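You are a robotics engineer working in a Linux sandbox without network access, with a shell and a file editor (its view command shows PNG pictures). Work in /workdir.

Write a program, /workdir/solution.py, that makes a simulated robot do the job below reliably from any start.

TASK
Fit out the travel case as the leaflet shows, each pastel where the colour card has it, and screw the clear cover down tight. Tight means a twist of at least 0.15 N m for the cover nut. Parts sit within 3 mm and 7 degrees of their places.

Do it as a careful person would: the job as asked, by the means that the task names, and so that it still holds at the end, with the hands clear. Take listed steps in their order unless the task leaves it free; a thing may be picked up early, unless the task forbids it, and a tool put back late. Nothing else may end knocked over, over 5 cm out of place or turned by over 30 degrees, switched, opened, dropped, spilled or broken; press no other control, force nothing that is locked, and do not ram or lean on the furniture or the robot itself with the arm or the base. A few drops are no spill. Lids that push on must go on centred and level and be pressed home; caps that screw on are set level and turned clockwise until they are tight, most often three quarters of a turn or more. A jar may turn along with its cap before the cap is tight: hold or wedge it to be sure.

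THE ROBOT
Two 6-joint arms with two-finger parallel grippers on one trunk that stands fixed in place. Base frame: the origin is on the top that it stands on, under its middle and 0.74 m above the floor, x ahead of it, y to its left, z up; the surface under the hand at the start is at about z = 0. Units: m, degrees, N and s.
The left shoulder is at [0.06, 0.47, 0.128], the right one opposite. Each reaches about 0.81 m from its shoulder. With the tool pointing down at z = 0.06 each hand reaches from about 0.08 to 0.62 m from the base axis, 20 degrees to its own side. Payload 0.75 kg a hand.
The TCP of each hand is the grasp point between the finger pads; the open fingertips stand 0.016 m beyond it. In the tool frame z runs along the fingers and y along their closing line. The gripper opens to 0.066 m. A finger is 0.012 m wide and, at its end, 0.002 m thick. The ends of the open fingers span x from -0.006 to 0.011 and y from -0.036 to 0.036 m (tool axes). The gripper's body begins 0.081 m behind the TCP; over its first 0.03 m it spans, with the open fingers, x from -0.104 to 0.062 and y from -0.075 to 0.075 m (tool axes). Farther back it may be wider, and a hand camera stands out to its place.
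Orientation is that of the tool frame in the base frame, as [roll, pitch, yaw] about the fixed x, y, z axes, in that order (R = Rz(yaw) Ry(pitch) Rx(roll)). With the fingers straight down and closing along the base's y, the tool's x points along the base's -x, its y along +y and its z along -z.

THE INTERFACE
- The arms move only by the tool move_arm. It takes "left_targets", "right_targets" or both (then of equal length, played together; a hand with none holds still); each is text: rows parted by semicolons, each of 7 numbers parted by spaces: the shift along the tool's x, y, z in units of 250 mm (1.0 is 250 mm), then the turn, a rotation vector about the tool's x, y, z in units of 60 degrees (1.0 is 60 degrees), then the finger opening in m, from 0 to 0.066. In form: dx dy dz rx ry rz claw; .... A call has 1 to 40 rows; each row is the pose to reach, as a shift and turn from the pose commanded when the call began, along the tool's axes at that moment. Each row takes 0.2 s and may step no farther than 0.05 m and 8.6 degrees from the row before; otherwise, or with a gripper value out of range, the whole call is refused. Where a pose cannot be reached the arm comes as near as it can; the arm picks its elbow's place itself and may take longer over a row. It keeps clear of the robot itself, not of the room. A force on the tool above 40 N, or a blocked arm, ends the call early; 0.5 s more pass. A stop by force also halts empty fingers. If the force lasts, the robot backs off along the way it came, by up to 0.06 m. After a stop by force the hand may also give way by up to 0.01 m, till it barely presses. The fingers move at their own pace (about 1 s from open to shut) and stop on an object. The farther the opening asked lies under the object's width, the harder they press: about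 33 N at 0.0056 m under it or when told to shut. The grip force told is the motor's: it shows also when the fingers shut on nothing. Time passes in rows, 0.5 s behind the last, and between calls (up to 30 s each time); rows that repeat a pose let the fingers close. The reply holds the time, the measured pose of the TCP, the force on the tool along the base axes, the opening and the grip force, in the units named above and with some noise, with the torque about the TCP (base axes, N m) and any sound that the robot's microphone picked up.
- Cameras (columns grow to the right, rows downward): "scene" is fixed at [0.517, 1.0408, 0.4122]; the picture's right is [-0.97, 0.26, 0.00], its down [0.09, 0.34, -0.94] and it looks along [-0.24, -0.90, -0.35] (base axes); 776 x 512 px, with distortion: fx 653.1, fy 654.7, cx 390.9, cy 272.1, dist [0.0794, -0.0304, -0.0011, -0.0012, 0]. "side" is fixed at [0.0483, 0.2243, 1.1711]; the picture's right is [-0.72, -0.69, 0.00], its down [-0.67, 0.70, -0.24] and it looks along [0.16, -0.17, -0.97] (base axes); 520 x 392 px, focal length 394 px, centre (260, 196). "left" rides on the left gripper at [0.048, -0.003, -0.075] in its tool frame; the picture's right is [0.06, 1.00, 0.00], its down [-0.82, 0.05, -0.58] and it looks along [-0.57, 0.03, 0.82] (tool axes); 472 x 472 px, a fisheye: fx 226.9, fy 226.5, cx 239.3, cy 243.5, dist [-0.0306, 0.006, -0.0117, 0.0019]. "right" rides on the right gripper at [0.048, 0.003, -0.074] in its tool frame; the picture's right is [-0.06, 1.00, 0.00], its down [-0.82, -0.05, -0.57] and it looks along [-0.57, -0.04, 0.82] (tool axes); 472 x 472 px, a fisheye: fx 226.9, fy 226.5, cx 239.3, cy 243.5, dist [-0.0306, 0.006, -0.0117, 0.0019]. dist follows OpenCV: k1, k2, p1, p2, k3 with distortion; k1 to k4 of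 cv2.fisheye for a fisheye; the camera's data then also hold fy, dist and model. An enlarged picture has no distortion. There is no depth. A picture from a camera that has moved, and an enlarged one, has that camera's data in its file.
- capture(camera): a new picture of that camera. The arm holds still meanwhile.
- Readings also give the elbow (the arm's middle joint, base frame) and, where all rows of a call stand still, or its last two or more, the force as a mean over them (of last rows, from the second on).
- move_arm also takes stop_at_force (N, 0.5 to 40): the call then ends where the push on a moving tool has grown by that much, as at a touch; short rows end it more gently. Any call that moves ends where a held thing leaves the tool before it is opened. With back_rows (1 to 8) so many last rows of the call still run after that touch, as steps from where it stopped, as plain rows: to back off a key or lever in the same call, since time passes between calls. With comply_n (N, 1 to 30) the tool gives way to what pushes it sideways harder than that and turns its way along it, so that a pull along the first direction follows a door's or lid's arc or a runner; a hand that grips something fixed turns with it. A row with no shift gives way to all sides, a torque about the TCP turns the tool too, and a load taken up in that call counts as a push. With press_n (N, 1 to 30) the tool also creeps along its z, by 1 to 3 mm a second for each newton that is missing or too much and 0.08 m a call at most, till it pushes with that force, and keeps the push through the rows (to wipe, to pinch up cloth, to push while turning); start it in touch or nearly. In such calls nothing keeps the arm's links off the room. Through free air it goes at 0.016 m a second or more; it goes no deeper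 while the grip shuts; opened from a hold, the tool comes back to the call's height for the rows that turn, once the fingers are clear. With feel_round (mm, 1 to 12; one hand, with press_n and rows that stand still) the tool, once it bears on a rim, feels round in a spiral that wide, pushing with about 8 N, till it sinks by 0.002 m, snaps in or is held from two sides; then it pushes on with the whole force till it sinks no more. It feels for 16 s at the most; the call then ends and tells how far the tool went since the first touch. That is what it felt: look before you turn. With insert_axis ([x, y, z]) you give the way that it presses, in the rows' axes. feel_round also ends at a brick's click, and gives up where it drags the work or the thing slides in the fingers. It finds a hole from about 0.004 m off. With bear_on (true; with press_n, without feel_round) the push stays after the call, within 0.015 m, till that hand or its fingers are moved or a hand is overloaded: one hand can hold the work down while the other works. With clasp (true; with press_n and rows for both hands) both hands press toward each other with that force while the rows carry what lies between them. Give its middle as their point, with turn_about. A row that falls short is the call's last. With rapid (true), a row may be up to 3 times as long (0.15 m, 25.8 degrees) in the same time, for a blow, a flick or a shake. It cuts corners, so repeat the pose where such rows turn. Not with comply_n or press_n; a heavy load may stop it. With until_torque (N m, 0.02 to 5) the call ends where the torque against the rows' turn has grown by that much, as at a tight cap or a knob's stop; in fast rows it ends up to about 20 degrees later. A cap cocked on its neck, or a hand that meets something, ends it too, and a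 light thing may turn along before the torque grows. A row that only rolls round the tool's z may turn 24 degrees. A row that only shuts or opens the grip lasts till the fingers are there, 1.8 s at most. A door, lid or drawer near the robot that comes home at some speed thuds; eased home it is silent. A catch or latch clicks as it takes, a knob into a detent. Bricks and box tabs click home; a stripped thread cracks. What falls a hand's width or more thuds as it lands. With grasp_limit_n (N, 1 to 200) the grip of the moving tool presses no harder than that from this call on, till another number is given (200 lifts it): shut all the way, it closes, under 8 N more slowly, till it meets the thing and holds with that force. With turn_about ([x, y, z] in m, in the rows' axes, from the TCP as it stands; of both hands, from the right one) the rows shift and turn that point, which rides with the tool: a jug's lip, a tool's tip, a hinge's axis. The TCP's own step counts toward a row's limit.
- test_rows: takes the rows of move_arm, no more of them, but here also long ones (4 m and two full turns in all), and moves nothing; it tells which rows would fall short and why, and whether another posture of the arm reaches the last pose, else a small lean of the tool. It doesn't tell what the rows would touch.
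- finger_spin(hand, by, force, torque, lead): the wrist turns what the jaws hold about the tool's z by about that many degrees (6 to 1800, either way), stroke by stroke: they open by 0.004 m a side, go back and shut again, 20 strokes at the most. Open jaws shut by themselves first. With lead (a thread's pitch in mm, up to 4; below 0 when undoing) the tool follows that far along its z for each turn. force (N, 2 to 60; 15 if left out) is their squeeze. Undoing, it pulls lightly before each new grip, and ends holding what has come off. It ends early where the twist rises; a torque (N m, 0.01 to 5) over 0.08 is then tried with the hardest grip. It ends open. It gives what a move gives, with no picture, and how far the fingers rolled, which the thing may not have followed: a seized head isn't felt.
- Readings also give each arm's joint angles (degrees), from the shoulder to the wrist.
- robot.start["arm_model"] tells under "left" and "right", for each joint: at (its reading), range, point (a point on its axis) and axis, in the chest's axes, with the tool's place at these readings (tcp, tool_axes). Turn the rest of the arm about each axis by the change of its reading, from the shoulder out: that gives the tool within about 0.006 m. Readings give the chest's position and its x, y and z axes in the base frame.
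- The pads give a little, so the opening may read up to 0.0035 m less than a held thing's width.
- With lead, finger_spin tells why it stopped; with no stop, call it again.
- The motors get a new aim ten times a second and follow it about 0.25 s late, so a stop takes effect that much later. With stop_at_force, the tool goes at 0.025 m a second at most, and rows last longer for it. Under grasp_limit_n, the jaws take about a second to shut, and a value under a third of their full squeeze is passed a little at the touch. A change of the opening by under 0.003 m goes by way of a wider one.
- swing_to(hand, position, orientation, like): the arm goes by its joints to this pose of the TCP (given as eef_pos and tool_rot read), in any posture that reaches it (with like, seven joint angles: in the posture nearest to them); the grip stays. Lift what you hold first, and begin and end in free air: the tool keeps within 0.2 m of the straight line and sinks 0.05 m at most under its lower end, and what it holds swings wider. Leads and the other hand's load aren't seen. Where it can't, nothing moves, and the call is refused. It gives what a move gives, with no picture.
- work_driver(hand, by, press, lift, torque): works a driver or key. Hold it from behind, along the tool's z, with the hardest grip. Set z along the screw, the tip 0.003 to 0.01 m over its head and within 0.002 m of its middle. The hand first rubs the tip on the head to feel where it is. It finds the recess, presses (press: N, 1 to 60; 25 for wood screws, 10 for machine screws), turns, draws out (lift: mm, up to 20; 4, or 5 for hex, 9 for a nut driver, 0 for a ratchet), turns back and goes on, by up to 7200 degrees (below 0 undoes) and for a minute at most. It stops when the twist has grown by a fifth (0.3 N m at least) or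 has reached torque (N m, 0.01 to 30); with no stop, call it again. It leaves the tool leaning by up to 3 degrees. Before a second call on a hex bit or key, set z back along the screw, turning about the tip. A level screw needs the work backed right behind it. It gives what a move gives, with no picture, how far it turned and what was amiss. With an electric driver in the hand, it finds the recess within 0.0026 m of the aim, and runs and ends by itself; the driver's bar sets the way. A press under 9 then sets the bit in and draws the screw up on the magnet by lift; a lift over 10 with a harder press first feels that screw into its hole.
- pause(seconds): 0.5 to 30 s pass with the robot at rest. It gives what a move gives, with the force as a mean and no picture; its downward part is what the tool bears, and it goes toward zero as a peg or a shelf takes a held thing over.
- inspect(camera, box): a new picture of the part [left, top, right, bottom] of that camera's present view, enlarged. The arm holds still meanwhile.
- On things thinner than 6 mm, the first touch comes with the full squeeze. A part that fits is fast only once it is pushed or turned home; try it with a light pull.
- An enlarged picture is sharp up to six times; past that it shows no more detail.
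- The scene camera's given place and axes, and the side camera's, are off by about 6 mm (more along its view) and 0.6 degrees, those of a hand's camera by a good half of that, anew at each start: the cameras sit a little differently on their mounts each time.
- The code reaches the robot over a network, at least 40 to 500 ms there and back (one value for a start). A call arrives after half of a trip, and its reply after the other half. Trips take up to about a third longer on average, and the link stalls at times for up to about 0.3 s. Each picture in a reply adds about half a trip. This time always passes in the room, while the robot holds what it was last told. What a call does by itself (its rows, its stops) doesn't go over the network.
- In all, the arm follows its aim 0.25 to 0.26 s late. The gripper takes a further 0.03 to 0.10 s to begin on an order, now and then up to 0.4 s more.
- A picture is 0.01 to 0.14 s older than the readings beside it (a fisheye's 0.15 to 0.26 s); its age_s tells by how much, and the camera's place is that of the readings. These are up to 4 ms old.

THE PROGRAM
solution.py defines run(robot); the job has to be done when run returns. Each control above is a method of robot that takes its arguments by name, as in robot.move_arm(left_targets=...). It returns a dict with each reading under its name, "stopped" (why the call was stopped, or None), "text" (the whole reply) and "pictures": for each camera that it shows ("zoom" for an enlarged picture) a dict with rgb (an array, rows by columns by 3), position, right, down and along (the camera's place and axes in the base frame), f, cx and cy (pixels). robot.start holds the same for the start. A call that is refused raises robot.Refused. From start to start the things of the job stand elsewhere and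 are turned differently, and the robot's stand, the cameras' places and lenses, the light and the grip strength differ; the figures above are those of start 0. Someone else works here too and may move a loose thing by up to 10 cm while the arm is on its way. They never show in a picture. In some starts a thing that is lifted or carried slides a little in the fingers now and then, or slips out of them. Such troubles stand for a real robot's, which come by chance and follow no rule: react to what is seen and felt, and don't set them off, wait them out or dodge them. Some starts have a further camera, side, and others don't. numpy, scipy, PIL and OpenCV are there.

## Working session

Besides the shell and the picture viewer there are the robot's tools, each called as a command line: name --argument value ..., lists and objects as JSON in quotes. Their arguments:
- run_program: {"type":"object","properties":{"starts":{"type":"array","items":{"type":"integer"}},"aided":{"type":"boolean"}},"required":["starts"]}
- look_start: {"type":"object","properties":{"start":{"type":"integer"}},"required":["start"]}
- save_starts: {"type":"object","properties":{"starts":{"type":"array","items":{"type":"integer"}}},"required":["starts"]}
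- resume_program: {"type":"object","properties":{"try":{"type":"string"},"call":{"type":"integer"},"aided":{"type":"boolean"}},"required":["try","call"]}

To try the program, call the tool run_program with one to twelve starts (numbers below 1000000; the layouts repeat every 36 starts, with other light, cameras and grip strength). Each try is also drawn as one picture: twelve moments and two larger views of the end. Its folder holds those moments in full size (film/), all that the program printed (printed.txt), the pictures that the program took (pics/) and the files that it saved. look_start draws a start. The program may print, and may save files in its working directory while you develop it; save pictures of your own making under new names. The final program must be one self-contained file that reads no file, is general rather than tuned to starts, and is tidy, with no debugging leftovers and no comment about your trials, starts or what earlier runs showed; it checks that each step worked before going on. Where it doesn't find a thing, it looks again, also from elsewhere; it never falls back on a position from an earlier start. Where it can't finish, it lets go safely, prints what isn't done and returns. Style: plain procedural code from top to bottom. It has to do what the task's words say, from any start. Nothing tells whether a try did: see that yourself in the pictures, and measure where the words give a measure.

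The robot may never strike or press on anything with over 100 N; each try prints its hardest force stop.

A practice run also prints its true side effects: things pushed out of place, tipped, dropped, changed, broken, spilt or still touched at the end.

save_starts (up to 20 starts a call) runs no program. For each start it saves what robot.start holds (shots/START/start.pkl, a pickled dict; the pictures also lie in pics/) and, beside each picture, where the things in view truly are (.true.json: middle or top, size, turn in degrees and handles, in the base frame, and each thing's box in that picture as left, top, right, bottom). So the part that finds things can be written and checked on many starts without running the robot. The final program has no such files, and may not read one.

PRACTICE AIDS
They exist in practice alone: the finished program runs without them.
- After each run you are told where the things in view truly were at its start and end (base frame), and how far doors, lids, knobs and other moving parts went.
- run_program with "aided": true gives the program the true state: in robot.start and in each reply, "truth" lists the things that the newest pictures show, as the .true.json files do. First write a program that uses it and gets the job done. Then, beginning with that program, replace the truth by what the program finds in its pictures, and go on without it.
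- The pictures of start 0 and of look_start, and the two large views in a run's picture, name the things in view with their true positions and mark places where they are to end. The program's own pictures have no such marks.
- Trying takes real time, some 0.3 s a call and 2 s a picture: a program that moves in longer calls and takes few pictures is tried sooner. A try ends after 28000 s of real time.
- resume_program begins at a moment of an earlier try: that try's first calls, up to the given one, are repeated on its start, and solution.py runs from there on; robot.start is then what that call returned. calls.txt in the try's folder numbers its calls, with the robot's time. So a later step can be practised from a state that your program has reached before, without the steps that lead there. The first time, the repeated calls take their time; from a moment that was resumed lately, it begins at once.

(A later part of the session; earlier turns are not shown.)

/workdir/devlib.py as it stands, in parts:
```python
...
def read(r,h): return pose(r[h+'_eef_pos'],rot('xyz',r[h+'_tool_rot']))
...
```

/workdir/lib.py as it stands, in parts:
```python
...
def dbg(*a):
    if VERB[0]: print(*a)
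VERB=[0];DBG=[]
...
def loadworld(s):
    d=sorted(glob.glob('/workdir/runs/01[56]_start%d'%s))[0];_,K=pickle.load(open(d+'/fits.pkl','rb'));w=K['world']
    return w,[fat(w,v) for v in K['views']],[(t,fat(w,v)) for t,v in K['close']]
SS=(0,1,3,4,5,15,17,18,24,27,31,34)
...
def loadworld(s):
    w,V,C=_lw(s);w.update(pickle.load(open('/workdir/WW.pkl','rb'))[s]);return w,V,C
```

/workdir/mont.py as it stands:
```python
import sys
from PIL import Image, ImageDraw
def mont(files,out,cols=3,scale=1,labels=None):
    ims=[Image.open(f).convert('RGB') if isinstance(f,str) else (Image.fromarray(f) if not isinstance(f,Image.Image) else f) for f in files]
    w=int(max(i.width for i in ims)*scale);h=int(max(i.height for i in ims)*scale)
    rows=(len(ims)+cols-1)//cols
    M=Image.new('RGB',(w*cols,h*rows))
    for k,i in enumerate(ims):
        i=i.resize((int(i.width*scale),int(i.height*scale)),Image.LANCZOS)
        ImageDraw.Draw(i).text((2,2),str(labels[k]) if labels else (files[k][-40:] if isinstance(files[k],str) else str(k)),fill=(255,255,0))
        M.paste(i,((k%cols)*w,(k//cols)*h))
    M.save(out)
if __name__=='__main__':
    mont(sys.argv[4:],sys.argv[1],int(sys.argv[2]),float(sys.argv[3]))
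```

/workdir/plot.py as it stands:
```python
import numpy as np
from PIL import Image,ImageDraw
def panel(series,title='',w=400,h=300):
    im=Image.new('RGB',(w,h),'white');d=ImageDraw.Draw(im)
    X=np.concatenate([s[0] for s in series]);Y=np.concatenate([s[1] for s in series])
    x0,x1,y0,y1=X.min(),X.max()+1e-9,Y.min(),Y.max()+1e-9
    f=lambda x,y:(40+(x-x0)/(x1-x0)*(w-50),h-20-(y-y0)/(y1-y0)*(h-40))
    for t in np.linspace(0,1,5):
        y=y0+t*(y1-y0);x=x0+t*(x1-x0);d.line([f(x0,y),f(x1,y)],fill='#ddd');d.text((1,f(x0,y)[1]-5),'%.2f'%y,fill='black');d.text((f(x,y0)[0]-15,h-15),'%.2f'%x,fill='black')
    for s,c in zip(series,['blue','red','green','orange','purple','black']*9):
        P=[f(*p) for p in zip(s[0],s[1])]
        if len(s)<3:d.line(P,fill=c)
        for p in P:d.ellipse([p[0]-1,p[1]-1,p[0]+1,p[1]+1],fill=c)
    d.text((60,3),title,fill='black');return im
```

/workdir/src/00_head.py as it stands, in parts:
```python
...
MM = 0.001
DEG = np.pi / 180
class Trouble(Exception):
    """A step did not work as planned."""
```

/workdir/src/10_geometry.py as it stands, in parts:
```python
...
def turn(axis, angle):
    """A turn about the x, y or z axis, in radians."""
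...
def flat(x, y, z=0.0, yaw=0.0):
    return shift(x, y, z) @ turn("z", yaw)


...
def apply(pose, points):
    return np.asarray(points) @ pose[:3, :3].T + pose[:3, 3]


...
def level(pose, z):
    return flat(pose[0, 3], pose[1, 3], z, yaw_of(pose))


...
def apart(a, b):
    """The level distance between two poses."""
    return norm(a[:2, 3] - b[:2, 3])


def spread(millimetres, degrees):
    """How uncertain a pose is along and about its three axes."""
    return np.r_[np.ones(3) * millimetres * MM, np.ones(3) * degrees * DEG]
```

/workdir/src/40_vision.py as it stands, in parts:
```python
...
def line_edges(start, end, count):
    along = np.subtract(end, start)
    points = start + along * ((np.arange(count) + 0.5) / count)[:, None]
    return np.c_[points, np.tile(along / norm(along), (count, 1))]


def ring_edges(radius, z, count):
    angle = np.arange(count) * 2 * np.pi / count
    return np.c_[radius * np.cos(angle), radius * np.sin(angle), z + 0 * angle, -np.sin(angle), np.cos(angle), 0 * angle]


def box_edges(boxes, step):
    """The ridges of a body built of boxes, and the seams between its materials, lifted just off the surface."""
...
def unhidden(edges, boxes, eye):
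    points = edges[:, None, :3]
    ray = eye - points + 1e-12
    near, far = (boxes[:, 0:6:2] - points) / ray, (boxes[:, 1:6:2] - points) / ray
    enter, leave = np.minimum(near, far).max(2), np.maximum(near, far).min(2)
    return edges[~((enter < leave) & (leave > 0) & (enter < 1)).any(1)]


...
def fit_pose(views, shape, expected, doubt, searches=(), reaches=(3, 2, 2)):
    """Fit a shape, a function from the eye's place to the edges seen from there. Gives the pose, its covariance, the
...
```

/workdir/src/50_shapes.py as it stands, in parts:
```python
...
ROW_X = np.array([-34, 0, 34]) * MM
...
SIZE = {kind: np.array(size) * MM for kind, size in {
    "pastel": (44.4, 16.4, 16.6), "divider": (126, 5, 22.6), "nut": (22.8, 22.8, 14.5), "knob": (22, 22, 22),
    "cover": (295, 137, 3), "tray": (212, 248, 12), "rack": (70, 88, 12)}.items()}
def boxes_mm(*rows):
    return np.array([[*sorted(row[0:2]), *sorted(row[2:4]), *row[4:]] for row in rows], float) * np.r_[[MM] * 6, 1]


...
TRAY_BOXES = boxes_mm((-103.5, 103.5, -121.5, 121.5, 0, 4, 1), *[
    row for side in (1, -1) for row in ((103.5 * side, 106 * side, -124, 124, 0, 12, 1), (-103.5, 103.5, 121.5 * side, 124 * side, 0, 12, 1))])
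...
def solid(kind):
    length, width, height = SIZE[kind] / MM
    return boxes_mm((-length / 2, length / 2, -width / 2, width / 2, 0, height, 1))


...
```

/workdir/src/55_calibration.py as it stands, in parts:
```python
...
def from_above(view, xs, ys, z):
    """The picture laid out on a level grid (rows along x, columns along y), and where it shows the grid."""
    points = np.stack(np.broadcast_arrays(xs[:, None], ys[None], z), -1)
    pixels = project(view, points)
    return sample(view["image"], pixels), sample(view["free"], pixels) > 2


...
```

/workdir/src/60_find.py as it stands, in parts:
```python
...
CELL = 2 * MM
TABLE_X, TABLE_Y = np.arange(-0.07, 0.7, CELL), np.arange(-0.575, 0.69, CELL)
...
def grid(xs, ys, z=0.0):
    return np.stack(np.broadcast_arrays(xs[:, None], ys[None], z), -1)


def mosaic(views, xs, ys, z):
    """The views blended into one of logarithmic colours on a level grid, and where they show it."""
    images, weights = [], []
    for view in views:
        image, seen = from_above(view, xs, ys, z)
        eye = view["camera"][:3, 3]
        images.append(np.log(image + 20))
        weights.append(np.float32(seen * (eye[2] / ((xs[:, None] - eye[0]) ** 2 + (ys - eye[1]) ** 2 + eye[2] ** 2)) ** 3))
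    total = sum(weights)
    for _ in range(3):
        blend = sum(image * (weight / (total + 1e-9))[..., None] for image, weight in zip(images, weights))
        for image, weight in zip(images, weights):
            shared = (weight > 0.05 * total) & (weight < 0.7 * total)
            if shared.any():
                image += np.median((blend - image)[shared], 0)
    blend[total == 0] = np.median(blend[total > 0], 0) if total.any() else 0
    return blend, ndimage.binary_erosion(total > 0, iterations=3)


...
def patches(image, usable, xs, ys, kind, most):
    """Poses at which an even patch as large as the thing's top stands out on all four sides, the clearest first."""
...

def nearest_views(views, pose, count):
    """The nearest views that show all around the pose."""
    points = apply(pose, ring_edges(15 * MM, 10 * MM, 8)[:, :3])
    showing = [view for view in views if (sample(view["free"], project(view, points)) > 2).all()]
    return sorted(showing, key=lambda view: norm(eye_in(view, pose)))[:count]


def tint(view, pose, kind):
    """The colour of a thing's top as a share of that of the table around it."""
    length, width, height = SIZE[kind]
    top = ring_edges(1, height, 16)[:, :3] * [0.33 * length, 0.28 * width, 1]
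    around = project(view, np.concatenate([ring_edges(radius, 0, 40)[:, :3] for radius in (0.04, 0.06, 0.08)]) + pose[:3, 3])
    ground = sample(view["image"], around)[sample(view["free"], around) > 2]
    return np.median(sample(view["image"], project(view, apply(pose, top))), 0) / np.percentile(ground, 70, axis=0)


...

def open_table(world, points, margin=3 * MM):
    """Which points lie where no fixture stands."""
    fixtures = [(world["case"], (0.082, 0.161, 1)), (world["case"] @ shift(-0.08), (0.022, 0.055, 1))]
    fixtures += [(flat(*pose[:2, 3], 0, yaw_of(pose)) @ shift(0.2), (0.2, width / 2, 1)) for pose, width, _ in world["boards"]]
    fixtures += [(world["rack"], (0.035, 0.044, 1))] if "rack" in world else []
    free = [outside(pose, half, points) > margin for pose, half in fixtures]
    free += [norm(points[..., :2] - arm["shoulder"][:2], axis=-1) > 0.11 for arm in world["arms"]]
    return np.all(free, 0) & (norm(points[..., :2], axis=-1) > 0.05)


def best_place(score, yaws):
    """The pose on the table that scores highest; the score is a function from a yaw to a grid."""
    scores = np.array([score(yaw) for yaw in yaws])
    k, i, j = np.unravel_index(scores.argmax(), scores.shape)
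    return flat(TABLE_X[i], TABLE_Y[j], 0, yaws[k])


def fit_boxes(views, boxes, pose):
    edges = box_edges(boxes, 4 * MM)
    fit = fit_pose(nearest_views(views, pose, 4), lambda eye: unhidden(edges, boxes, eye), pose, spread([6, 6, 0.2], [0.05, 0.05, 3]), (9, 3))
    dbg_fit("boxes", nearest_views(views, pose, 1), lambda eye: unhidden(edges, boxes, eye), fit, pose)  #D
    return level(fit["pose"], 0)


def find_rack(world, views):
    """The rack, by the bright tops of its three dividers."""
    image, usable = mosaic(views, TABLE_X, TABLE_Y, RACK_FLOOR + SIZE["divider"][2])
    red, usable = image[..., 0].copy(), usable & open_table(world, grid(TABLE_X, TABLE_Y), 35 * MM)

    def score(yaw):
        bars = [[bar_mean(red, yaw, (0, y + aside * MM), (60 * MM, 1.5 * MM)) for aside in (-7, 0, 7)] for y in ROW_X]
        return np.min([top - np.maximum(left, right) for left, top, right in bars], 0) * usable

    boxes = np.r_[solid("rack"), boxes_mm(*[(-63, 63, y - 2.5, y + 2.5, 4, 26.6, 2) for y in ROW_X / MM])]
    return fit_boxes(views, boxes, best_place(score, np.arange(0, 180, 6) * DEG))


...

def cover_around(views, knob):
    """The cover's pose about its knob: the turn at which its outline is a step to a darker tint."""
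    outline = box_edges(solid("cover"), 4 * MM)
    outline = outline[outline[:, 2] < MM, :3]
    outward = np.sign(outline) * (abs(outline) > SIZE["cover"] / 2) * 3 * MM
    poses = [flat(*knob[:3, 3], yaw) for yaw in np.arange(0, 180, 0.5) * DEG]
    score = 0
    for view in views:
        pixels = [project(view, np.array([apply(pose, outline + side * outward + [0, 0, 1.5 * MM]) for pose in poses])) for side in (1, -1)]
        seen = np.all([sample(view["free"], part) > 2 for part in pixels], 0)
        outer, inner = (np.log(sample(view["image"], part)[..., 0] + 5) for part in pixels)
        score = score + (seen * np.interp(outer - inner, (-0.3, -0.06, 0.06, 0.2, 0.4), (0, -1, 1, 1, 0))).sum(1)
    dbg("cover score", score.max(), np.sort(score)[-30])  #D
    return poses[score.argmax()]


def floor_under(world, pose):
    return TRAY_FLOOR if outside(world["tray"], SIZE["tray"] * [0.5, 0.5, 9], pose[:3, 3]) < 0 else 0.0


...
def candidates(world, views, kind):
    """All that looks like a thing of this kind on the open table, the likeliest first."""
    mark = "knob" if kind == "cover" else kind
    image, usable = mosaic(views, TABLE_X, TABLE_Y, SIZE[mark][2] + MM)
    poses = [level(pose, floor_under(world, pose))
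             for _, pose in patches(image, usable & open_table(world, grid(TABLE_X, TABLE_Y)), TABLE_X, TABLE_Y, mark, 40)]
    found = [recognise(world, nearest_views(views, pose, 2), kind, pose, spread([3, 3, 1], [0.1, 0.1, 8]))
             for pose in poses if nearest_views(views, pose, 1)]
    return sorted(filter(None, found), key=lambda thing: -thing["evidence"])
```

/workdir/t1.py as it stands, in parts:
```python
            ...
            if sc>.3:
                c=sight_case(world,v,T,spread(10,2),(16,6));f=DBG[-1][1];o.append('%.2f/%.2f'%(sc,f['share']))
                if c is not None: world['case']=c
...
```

View /workdir/v/a.png

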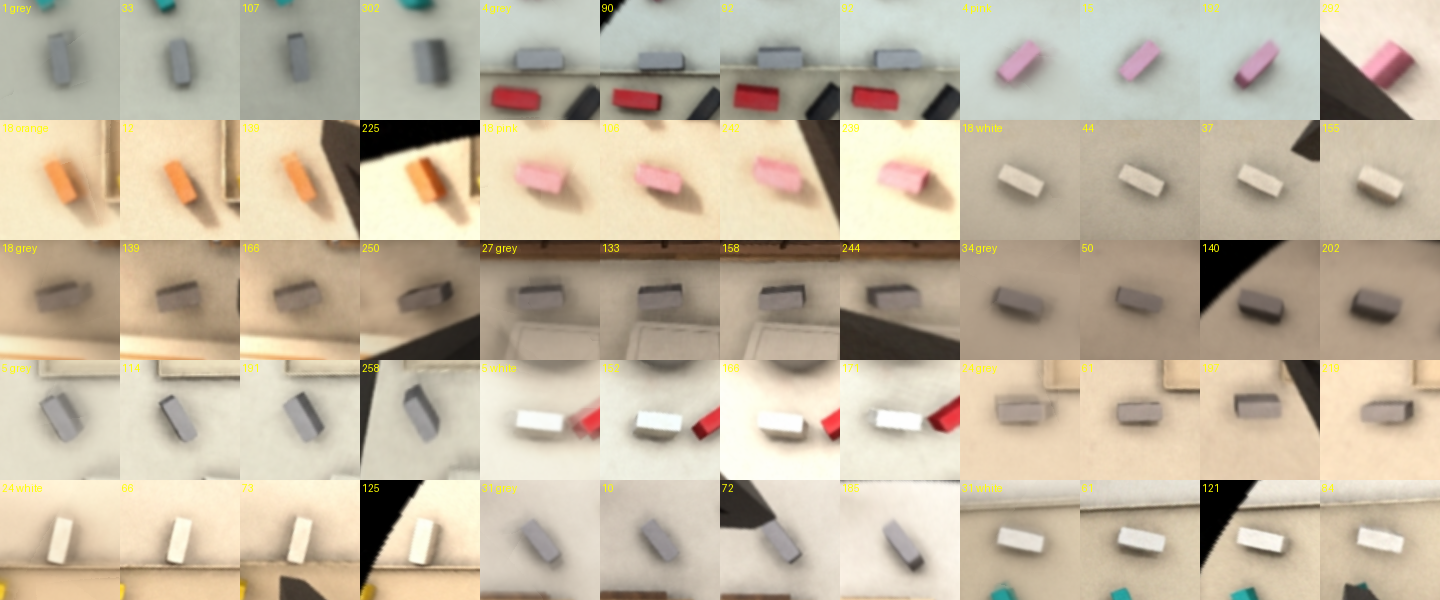

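```bash
cd /workdir; python3 - <<'E'
s=open('/workdir/src/60_find.py').read()
a=s.index('def mosaic');b=s.index('def nearest_views')
s=s[:a]+'''def edge_map(views, z):
    """The edges that the views show at this height over the table, as products xx, 2 xy and yy of a capped gradient."""
    total, weights = 0, 1e-3
    for view in views:
        image, seen = from_above(view, TABLE_X, TABLE_Y, z)
        along_x, along_y = np.gradient(np.log(image + 40), axis=(0, 1))
        xx, xy, yy = ((a * b).sum(2) for a, b in ((along_x, along_x), (along_x, along_y), (along_y, along_y)))
        eye = view["camera"][:3, 3]
        weight = seen * (eye[2] / ((TABLE_X[:, None] - eye[0]) ** 2 + (TABLE_Y - eye[1]) ** 2 + eye[2] ** 2)) ** 4
        total, weights = total + np.dstack([xx, 2 * xy, yy]) * (weight / (xx + yy + CAP ** 2))[..., None], weights + weight
    return np.float32(total / weights[..., None])


CAP = 0.07


def edge_along(edges, start, end):
    """For each cell of an edge map, how well an edge runs along the line between these offsets from it."""
    points = line_edges(start, end, 100)
    span = int(max(norm(start), norm(end)) / CELL) + 2
    x, y = (np.maximum(1 - abs(points[:, [axis]] / CELL - np.arange(-span, span + 1)), 0) for axis in (0, 1))
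    cos, sin = points[0, 3:5]
    return cv2.filter2D(edges @ np.float32([sin * sin - 0.3, -sin * cos, cos * cos - 0.3]), -1, np.float32(x.T @ y / 70))


def outline(kind):
    """The lines around a thing's top, which is a rectangle or else a circle."""
    x, y, _ = SIZE[kind] / 2
    corners = ring_edges(1.04 * x, 0, 8)[:, :3] if x == y else np.array([[x, y, 0], [0, y, 0], [-x, y, 0], [-x, -y, 0], [0, -y, 0], [x, -y, 0]])
    return np.stack([corners, np.roll(corners, 1, 0)], 1)


def matches(edges, usable, lines, degrees, most):
    """The poses, at any of these turns, at which all the lines lie on edges, the best first."""
    scores = np.array([np.mean([np.log(np.maximum(edge_along(edges, *line), 0) + 0.1) for line in apply(turn("z", yaw * DEG), lines)], 0)
                       for yaw in degrees])
    best = np.exp(scores.max(0)) * usable
    rows, columns = np.nonzero((best == ndimage.maximum_filter(best, 11)) & (best > 0.2))
    order = np.argsort(-best[rows, columns])[:most]
    SC[:] = best[rows, columns][order]  #D
    return [flat(TABLE_X[i], TABLE_Y[j], 0, degrees[scores[:, i, j].argmax()] * DEG) for i, j in zip(rows[order], columns[order])]


SC = []  #D
'''+s[b:]
a=s.index('def best_place');b=s.index('def fit_boxes')
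s=s[:a]+s[b:]
a=s.index('def find_rack');b=s.index('def cover_around')
s=s[:a]+'''def find_rack(world, views):
    """The rack, by the tops of its three dividers."""
    lines = np.concatenate([outline("divider") + [0, y, 0] for y in ROW_X])
    poses = matches(edge_map(views, 26 * MM), open_table(world, 35 * MM), lines, range(0, 180, 6), 3)
    return fit_boxes(views, np.r_[solid("rack"), boxes_mm(*[(-63, 63, y - 2.5, y + 2.5, 4, 26.6, 2) for y in ROW_X / MM])], poses)


def find_tray(world, views):
    return fit_boxes(views, TRAY_BOXES, matches(edge_map(views, 11 * MM), open_table(world, 0.1), outline("tray"), range(-20, 21, 2), 3))


'''+s[b:]
a=s.index('def fit_boxes');b=s.index('def find_rack')
s=s[:a]+'''def fit_boxes(views, boxes, poses):
    """The best fit of a body on the table, from any of these poses."""
    edges = box_edges(boxes, 4 * MM)
    fits = [fit_pose(nearest_views(views, pose, 4), lambda eye: unhidden(edges, boxes, eye), pose, spread([6, 6, 0.2], [0.05, 0.05, 3]), (9, 3))
            for pose in poses if nearest_views(views, pose, 1)]
    dbg("boxes", [round(float(fit["share"]), 2) for fit in fits], np.array(SC))  #D
    if not fits:
        raise Trouble("the rack or the tray is not in sight")
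    return level(max(fits, key=lambda fit: fit["share"])["pose"], 0)


'''+s[b:]
s=s.replace('''def open_table(world, points, margin=3 * MM):
    """Which points lie where no fixture stands."""
''','''def open_table(world, margin):
    """Which cells of the table lie so far from the fixtures."""
    points = grid(TABLE_X, TABLE_Y)
''')
s=s.replace('''    image, usable = mosaic(views, TABLE_X, TABLE_Y, SIZE[mark][2] + MM)
    poses = [level(pose, floor_under(world, pose))
             for _, pose in patches(image, usable & open_table(world, grid(TABLE_X, TABLE_Y)), TABLE_X, TABLE_Y, mark, 40)]
''','''    degrees = range(0, 180, 12) if kind == "pastel" else [0]
    poses = matches(edge_map(views, SIZE[mark][2] + MM), open_table(world, 6 * MM), outline(mark), degrees, 24)
    poses = [level(pose, floor_under(world, pose)) for pose in poses]
''')
s=s.replace('''np.concatenate([ring_edges(radius, 0, 40)[:, :3] for radius in (0.04, 0.06, 0.08)]) + pose[:3, 3])''','''apply(pose, np.concatenate([ring_edges(1, 0, 40)[:, :3] * (SIZE[kind] / 2 + gap) for gap in (0.022, 0.03, 0.04)])))''').replace("ground, 70","ground, 65")
open('/workdir/src/60_find.py','w').write(s)
E
cat > t6.py <<'E'
from lib import *
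_,GT=pickle.load(open('CO.pkl','rb'))
for s in SS[int(sys.argv[1])::2]:
    w,V,C=loadworld(s);t0=time.time();r=w.pop('rack');VERB[0]=1;a=find_rack(w,V);w['rack']=r;b=find_tray(w,V);VERB[0]=0
    print(s,'rack/tray',round(apart(a,r)*1e3),round(apart(b,w['tray'])*1e3),round(time.time()-t0))
    for k,n in(('pastel',16),('nut',5),('knob',5)):
        P=matches(edge_map(V,SIZE[k][2]+MM),open_table(w,.006),outline(k),range(0,180,12) if k=='pastel' else [0],n);o=[]
        for T,sc in zip(P,SC):
            g=min(GT[s],key=lambda g:apart(g[2],T));o.append('%s%d'%(g[0][:4] if apart(g[2],T)<.007 else '--',sc*100))
        print('   ',' '.join(o[8:] if n>5 else o),end=' |')
    print()
E
python3 t6.py 0 > /tmp/a & python3 t6.py 1; wait; cat /tmp/a
```

```text
boxes [0.75, 0.55, 0.49] [0.69 0.4  0.31]
boxes [0.52, 0.27, 0.38] [0.65 0.37 0.35]
1 rack/tray 0 0 14
    whit73 yell70 pink52 --46 --46 --45 --45 --43 |    nut88 nut81 clea80 --49 --49 |    clea77 nut77 nut66 --49 --45 |
boxes [0.86, 0.64, 0.31] [0.68 0.39 0.38]
boxes [0.58, 0.35, 0.32] [0.63 0.44 0.38]
4 rack/tray 0 0 11
    purp76 whit69 pink65 grey62 --62 --52 --51 --51 |    nut85 clea84 nut78 --52 --50 |    clea88 nut69 nut50 --49 --47 |
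boxes [0.86, 0.59, 0.53] [0.74 0.41 0.32]
boxes [0.6, 0.27, 0.32] [0.74 0.43 0.38]
15 rack/tray 0 0 13
    yell80 whit76 grey71 pink63 --47 --47 --46 --46 |    nut86 --80 nut77 --51 --51 |    --83 nut73 nut56 --48 --47 |
boxes [0.87, 0.57, 0.32] [0.68 0.39 0.31]
boxes [0.63, 0.39, 0.49] [0.8  0.42 0.33]
18 rack/tray 0 0 13
    yell74 oran71 grey55 --49 --48 --46 --46 --43 |    clea83 nut82 nut81 --51 --50 |    clea87 nut55 --46 nut46 --45 |
boxes [0.91, 0.61, 0.44] [0.75 0.43 0.31]
boxes [0.57, 0.38, 0.52] [0.64 0.38 0.33]
27 rack/tray 0 0 14
    blue80 yell80 grey60 pink58 --52 --50 --46 --46 |    nut91 nut84 clea81 --54 --53 |    clea85 nut80 nut59 --53 --49 |
boxes [0.87, 0.58, 0.22] [0.69 0.38 0.33]
boxes [0.61, 0.47, 0.23] [0.66 0.33 0.33]
34 rack/tray 0 0 16
    gree79 brow74 pink62 grey62 --48 --46 --46 --45 |    nut82 --80 clea76 --52 --51 |    clea78 --77 nut69 --50 --48 |
boxes [0.83, 0.57, 0.37] [0.7  0.42 0.34]
boxes [0.62, 0.47, 0.48] [0.65 0.38 0.35]
0 rack/tray 0 0 14
    blac77 yell72 grey64 pink64 --50 --46 --46 --46 |    clea84 nut81 nut77 --53 --53 |    clea85 nut52 --48 --47 --46 |
boxes [0.89, 0.63, 0.27] [0.72 0.41 0.31]
boxes [0.72, 0.39, 0.55] [0.67 0.41 0.36]
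3 rack/tray 0 0 12
    whit78 oran76 pink66 grey65 --47 --45 --43 --43 |    nut88 nut85 clea82 --52 --51 |    clea90 nut76 nut65 --48 --48 |
boxes [0.86, 0.55, 0.46] [0.73 0.39 0.29]
boxes [0.67, 0.32, 0.36] [0.74 0.37 0.35]
5 rack/tray 0 0 13
    blac80 whit72 pink68 grey66 --51 --45 --45 --45 |    nut83 clea80 nut79 --52 --51 |    clea79 nut64 nut56 --50 --47 |
boxes [0.8, 0.62, 0.54] [0.71 0.44 0.38]
boxes [0.57, 0.46, 0.29] [0.74 0.34 0.31]
17 rack/tray 0 0 14
    teal75 yell72 pink64 --56 grey51 --47 --46 --45 |    nut90 nut84 clea81 --52 --51 |    clea83 nut73 nut55 --47 --47 |
boxes [0.85, 0.56, 0.25] [0.76 0.41 0.34]
boxes [0.63, 0.44, 0.37] [0.65 0.38 0.36]
24 rack/tray 0 0 15
    oran79 teal78 pink72 --57 --50 --45 --45 --45 |    clea87 nut83 nut79 --51 --51 |    clea90 nut73 nut51 --50 --48 |
boxes [0.83, 0.59, 0.37] [0.66 0.42 0.38]
boxes [0.63, 0.41, 0.37] [0.62 0.43 0.38]
31 rack/tray 0 0 14
    oran78 yell76 pink71 grey55 --53 --53 --52 --50 |    clea86 nut82 --73 --52 --51 |    clea88 --66 nut63 --57 --48 |
```

```bash
cd /workdir; cat > t6.py <<'E'
import lib
from lib import *
_,GT=pickle.load(open('CO.pkl','rb'))
for s in (1,18,24,31,17,27,4,0)[int(sys.argv[1])::2]:
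    w,V,C=loadworld(s);k='pastel';ok=open_table(w,.006);print(s,end=' ')
    for lib.CAP in (.025,.035,.05):
        P=matches(edge_map(V,SIZE[k][2]+MM),ok,outline(k),range(0,180,12),60)
        r=sorted((min([i for i,T in enumerate(P) if apart(g[2],T)<.009]+[59]),g[0]) for g in GT[s] if g[1]==k)
        print(r[-2:],'%.2f/%.2f'%(SC[r[-1][0]],SC[16]),end=' | ')
    print()
E
python3 t6.py 0 > /tmp/a & python3 t6.py 1; wait; cat /tmp/a
```

```text
18 [(10, 'grey'), (11, 'pink')] 0.68/0.54 | [(10, 'grey'), (11, 'pink')] 0.60/0.50 | [(10, 'grey'), (13, 'pink')] 0.51/0.47 | 
31 [(10, 'yellow'), (11, 'grey')] 0.79/0.62 | [(10, 'pink'), (11, 'grey')] 0.73/0.59 | [(10, 'pink'), (11, 'grey')] 0.65/0.55 | 
27 [(10, 'pink'), (11, 'grey')] 0.79/0.58 | [(10, 'pink'), (11, 'grey')] 0.74/0.53 | [(10, 'grey'), (11, 'pink')] 0.68/0.48 | 
0 [(10, 'black'), (11, 'grey')] 0.83/0.54 | [(10, 'pink'), (11, 'grey')] 0.79/0.51 | [(10, 'pink'), (11, 'grey')] 0.72/0.47 | 
1 [(10, 'pink'), (11, 'grey')] 0.69/0.55 | [(10, 'pink'), (11, 'grey')] 0.62/0.50 | [(10, 'pink'), (11, 'grey')] 0.53/0.47 | 
24 [(10, 'teal'), (11, 'grey')] 0.76/0.58 | [(10, 'teal'), (11, 'grey')] 0.72/0.53 | [(10, 'pink'), (11, 'grey')] 0.65/0.48 | 
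17 [(10, 'yellow'), (11, 'grey')] 0.70/0.55 | [(10, 'pink'), (11, 'grey')] 0.65/0.51 | [(10, 'pink'), (12, 'grey')] 0.59/0.48 | 
4 [(10, 'purple'), (12, 'grey')] 0.77/0.64 | [(10, 'white'), (12, 'grey')] 0.74/0.60 | [(10, 'pink'), (12, 'grey')] 0.69/0.56 | 
```

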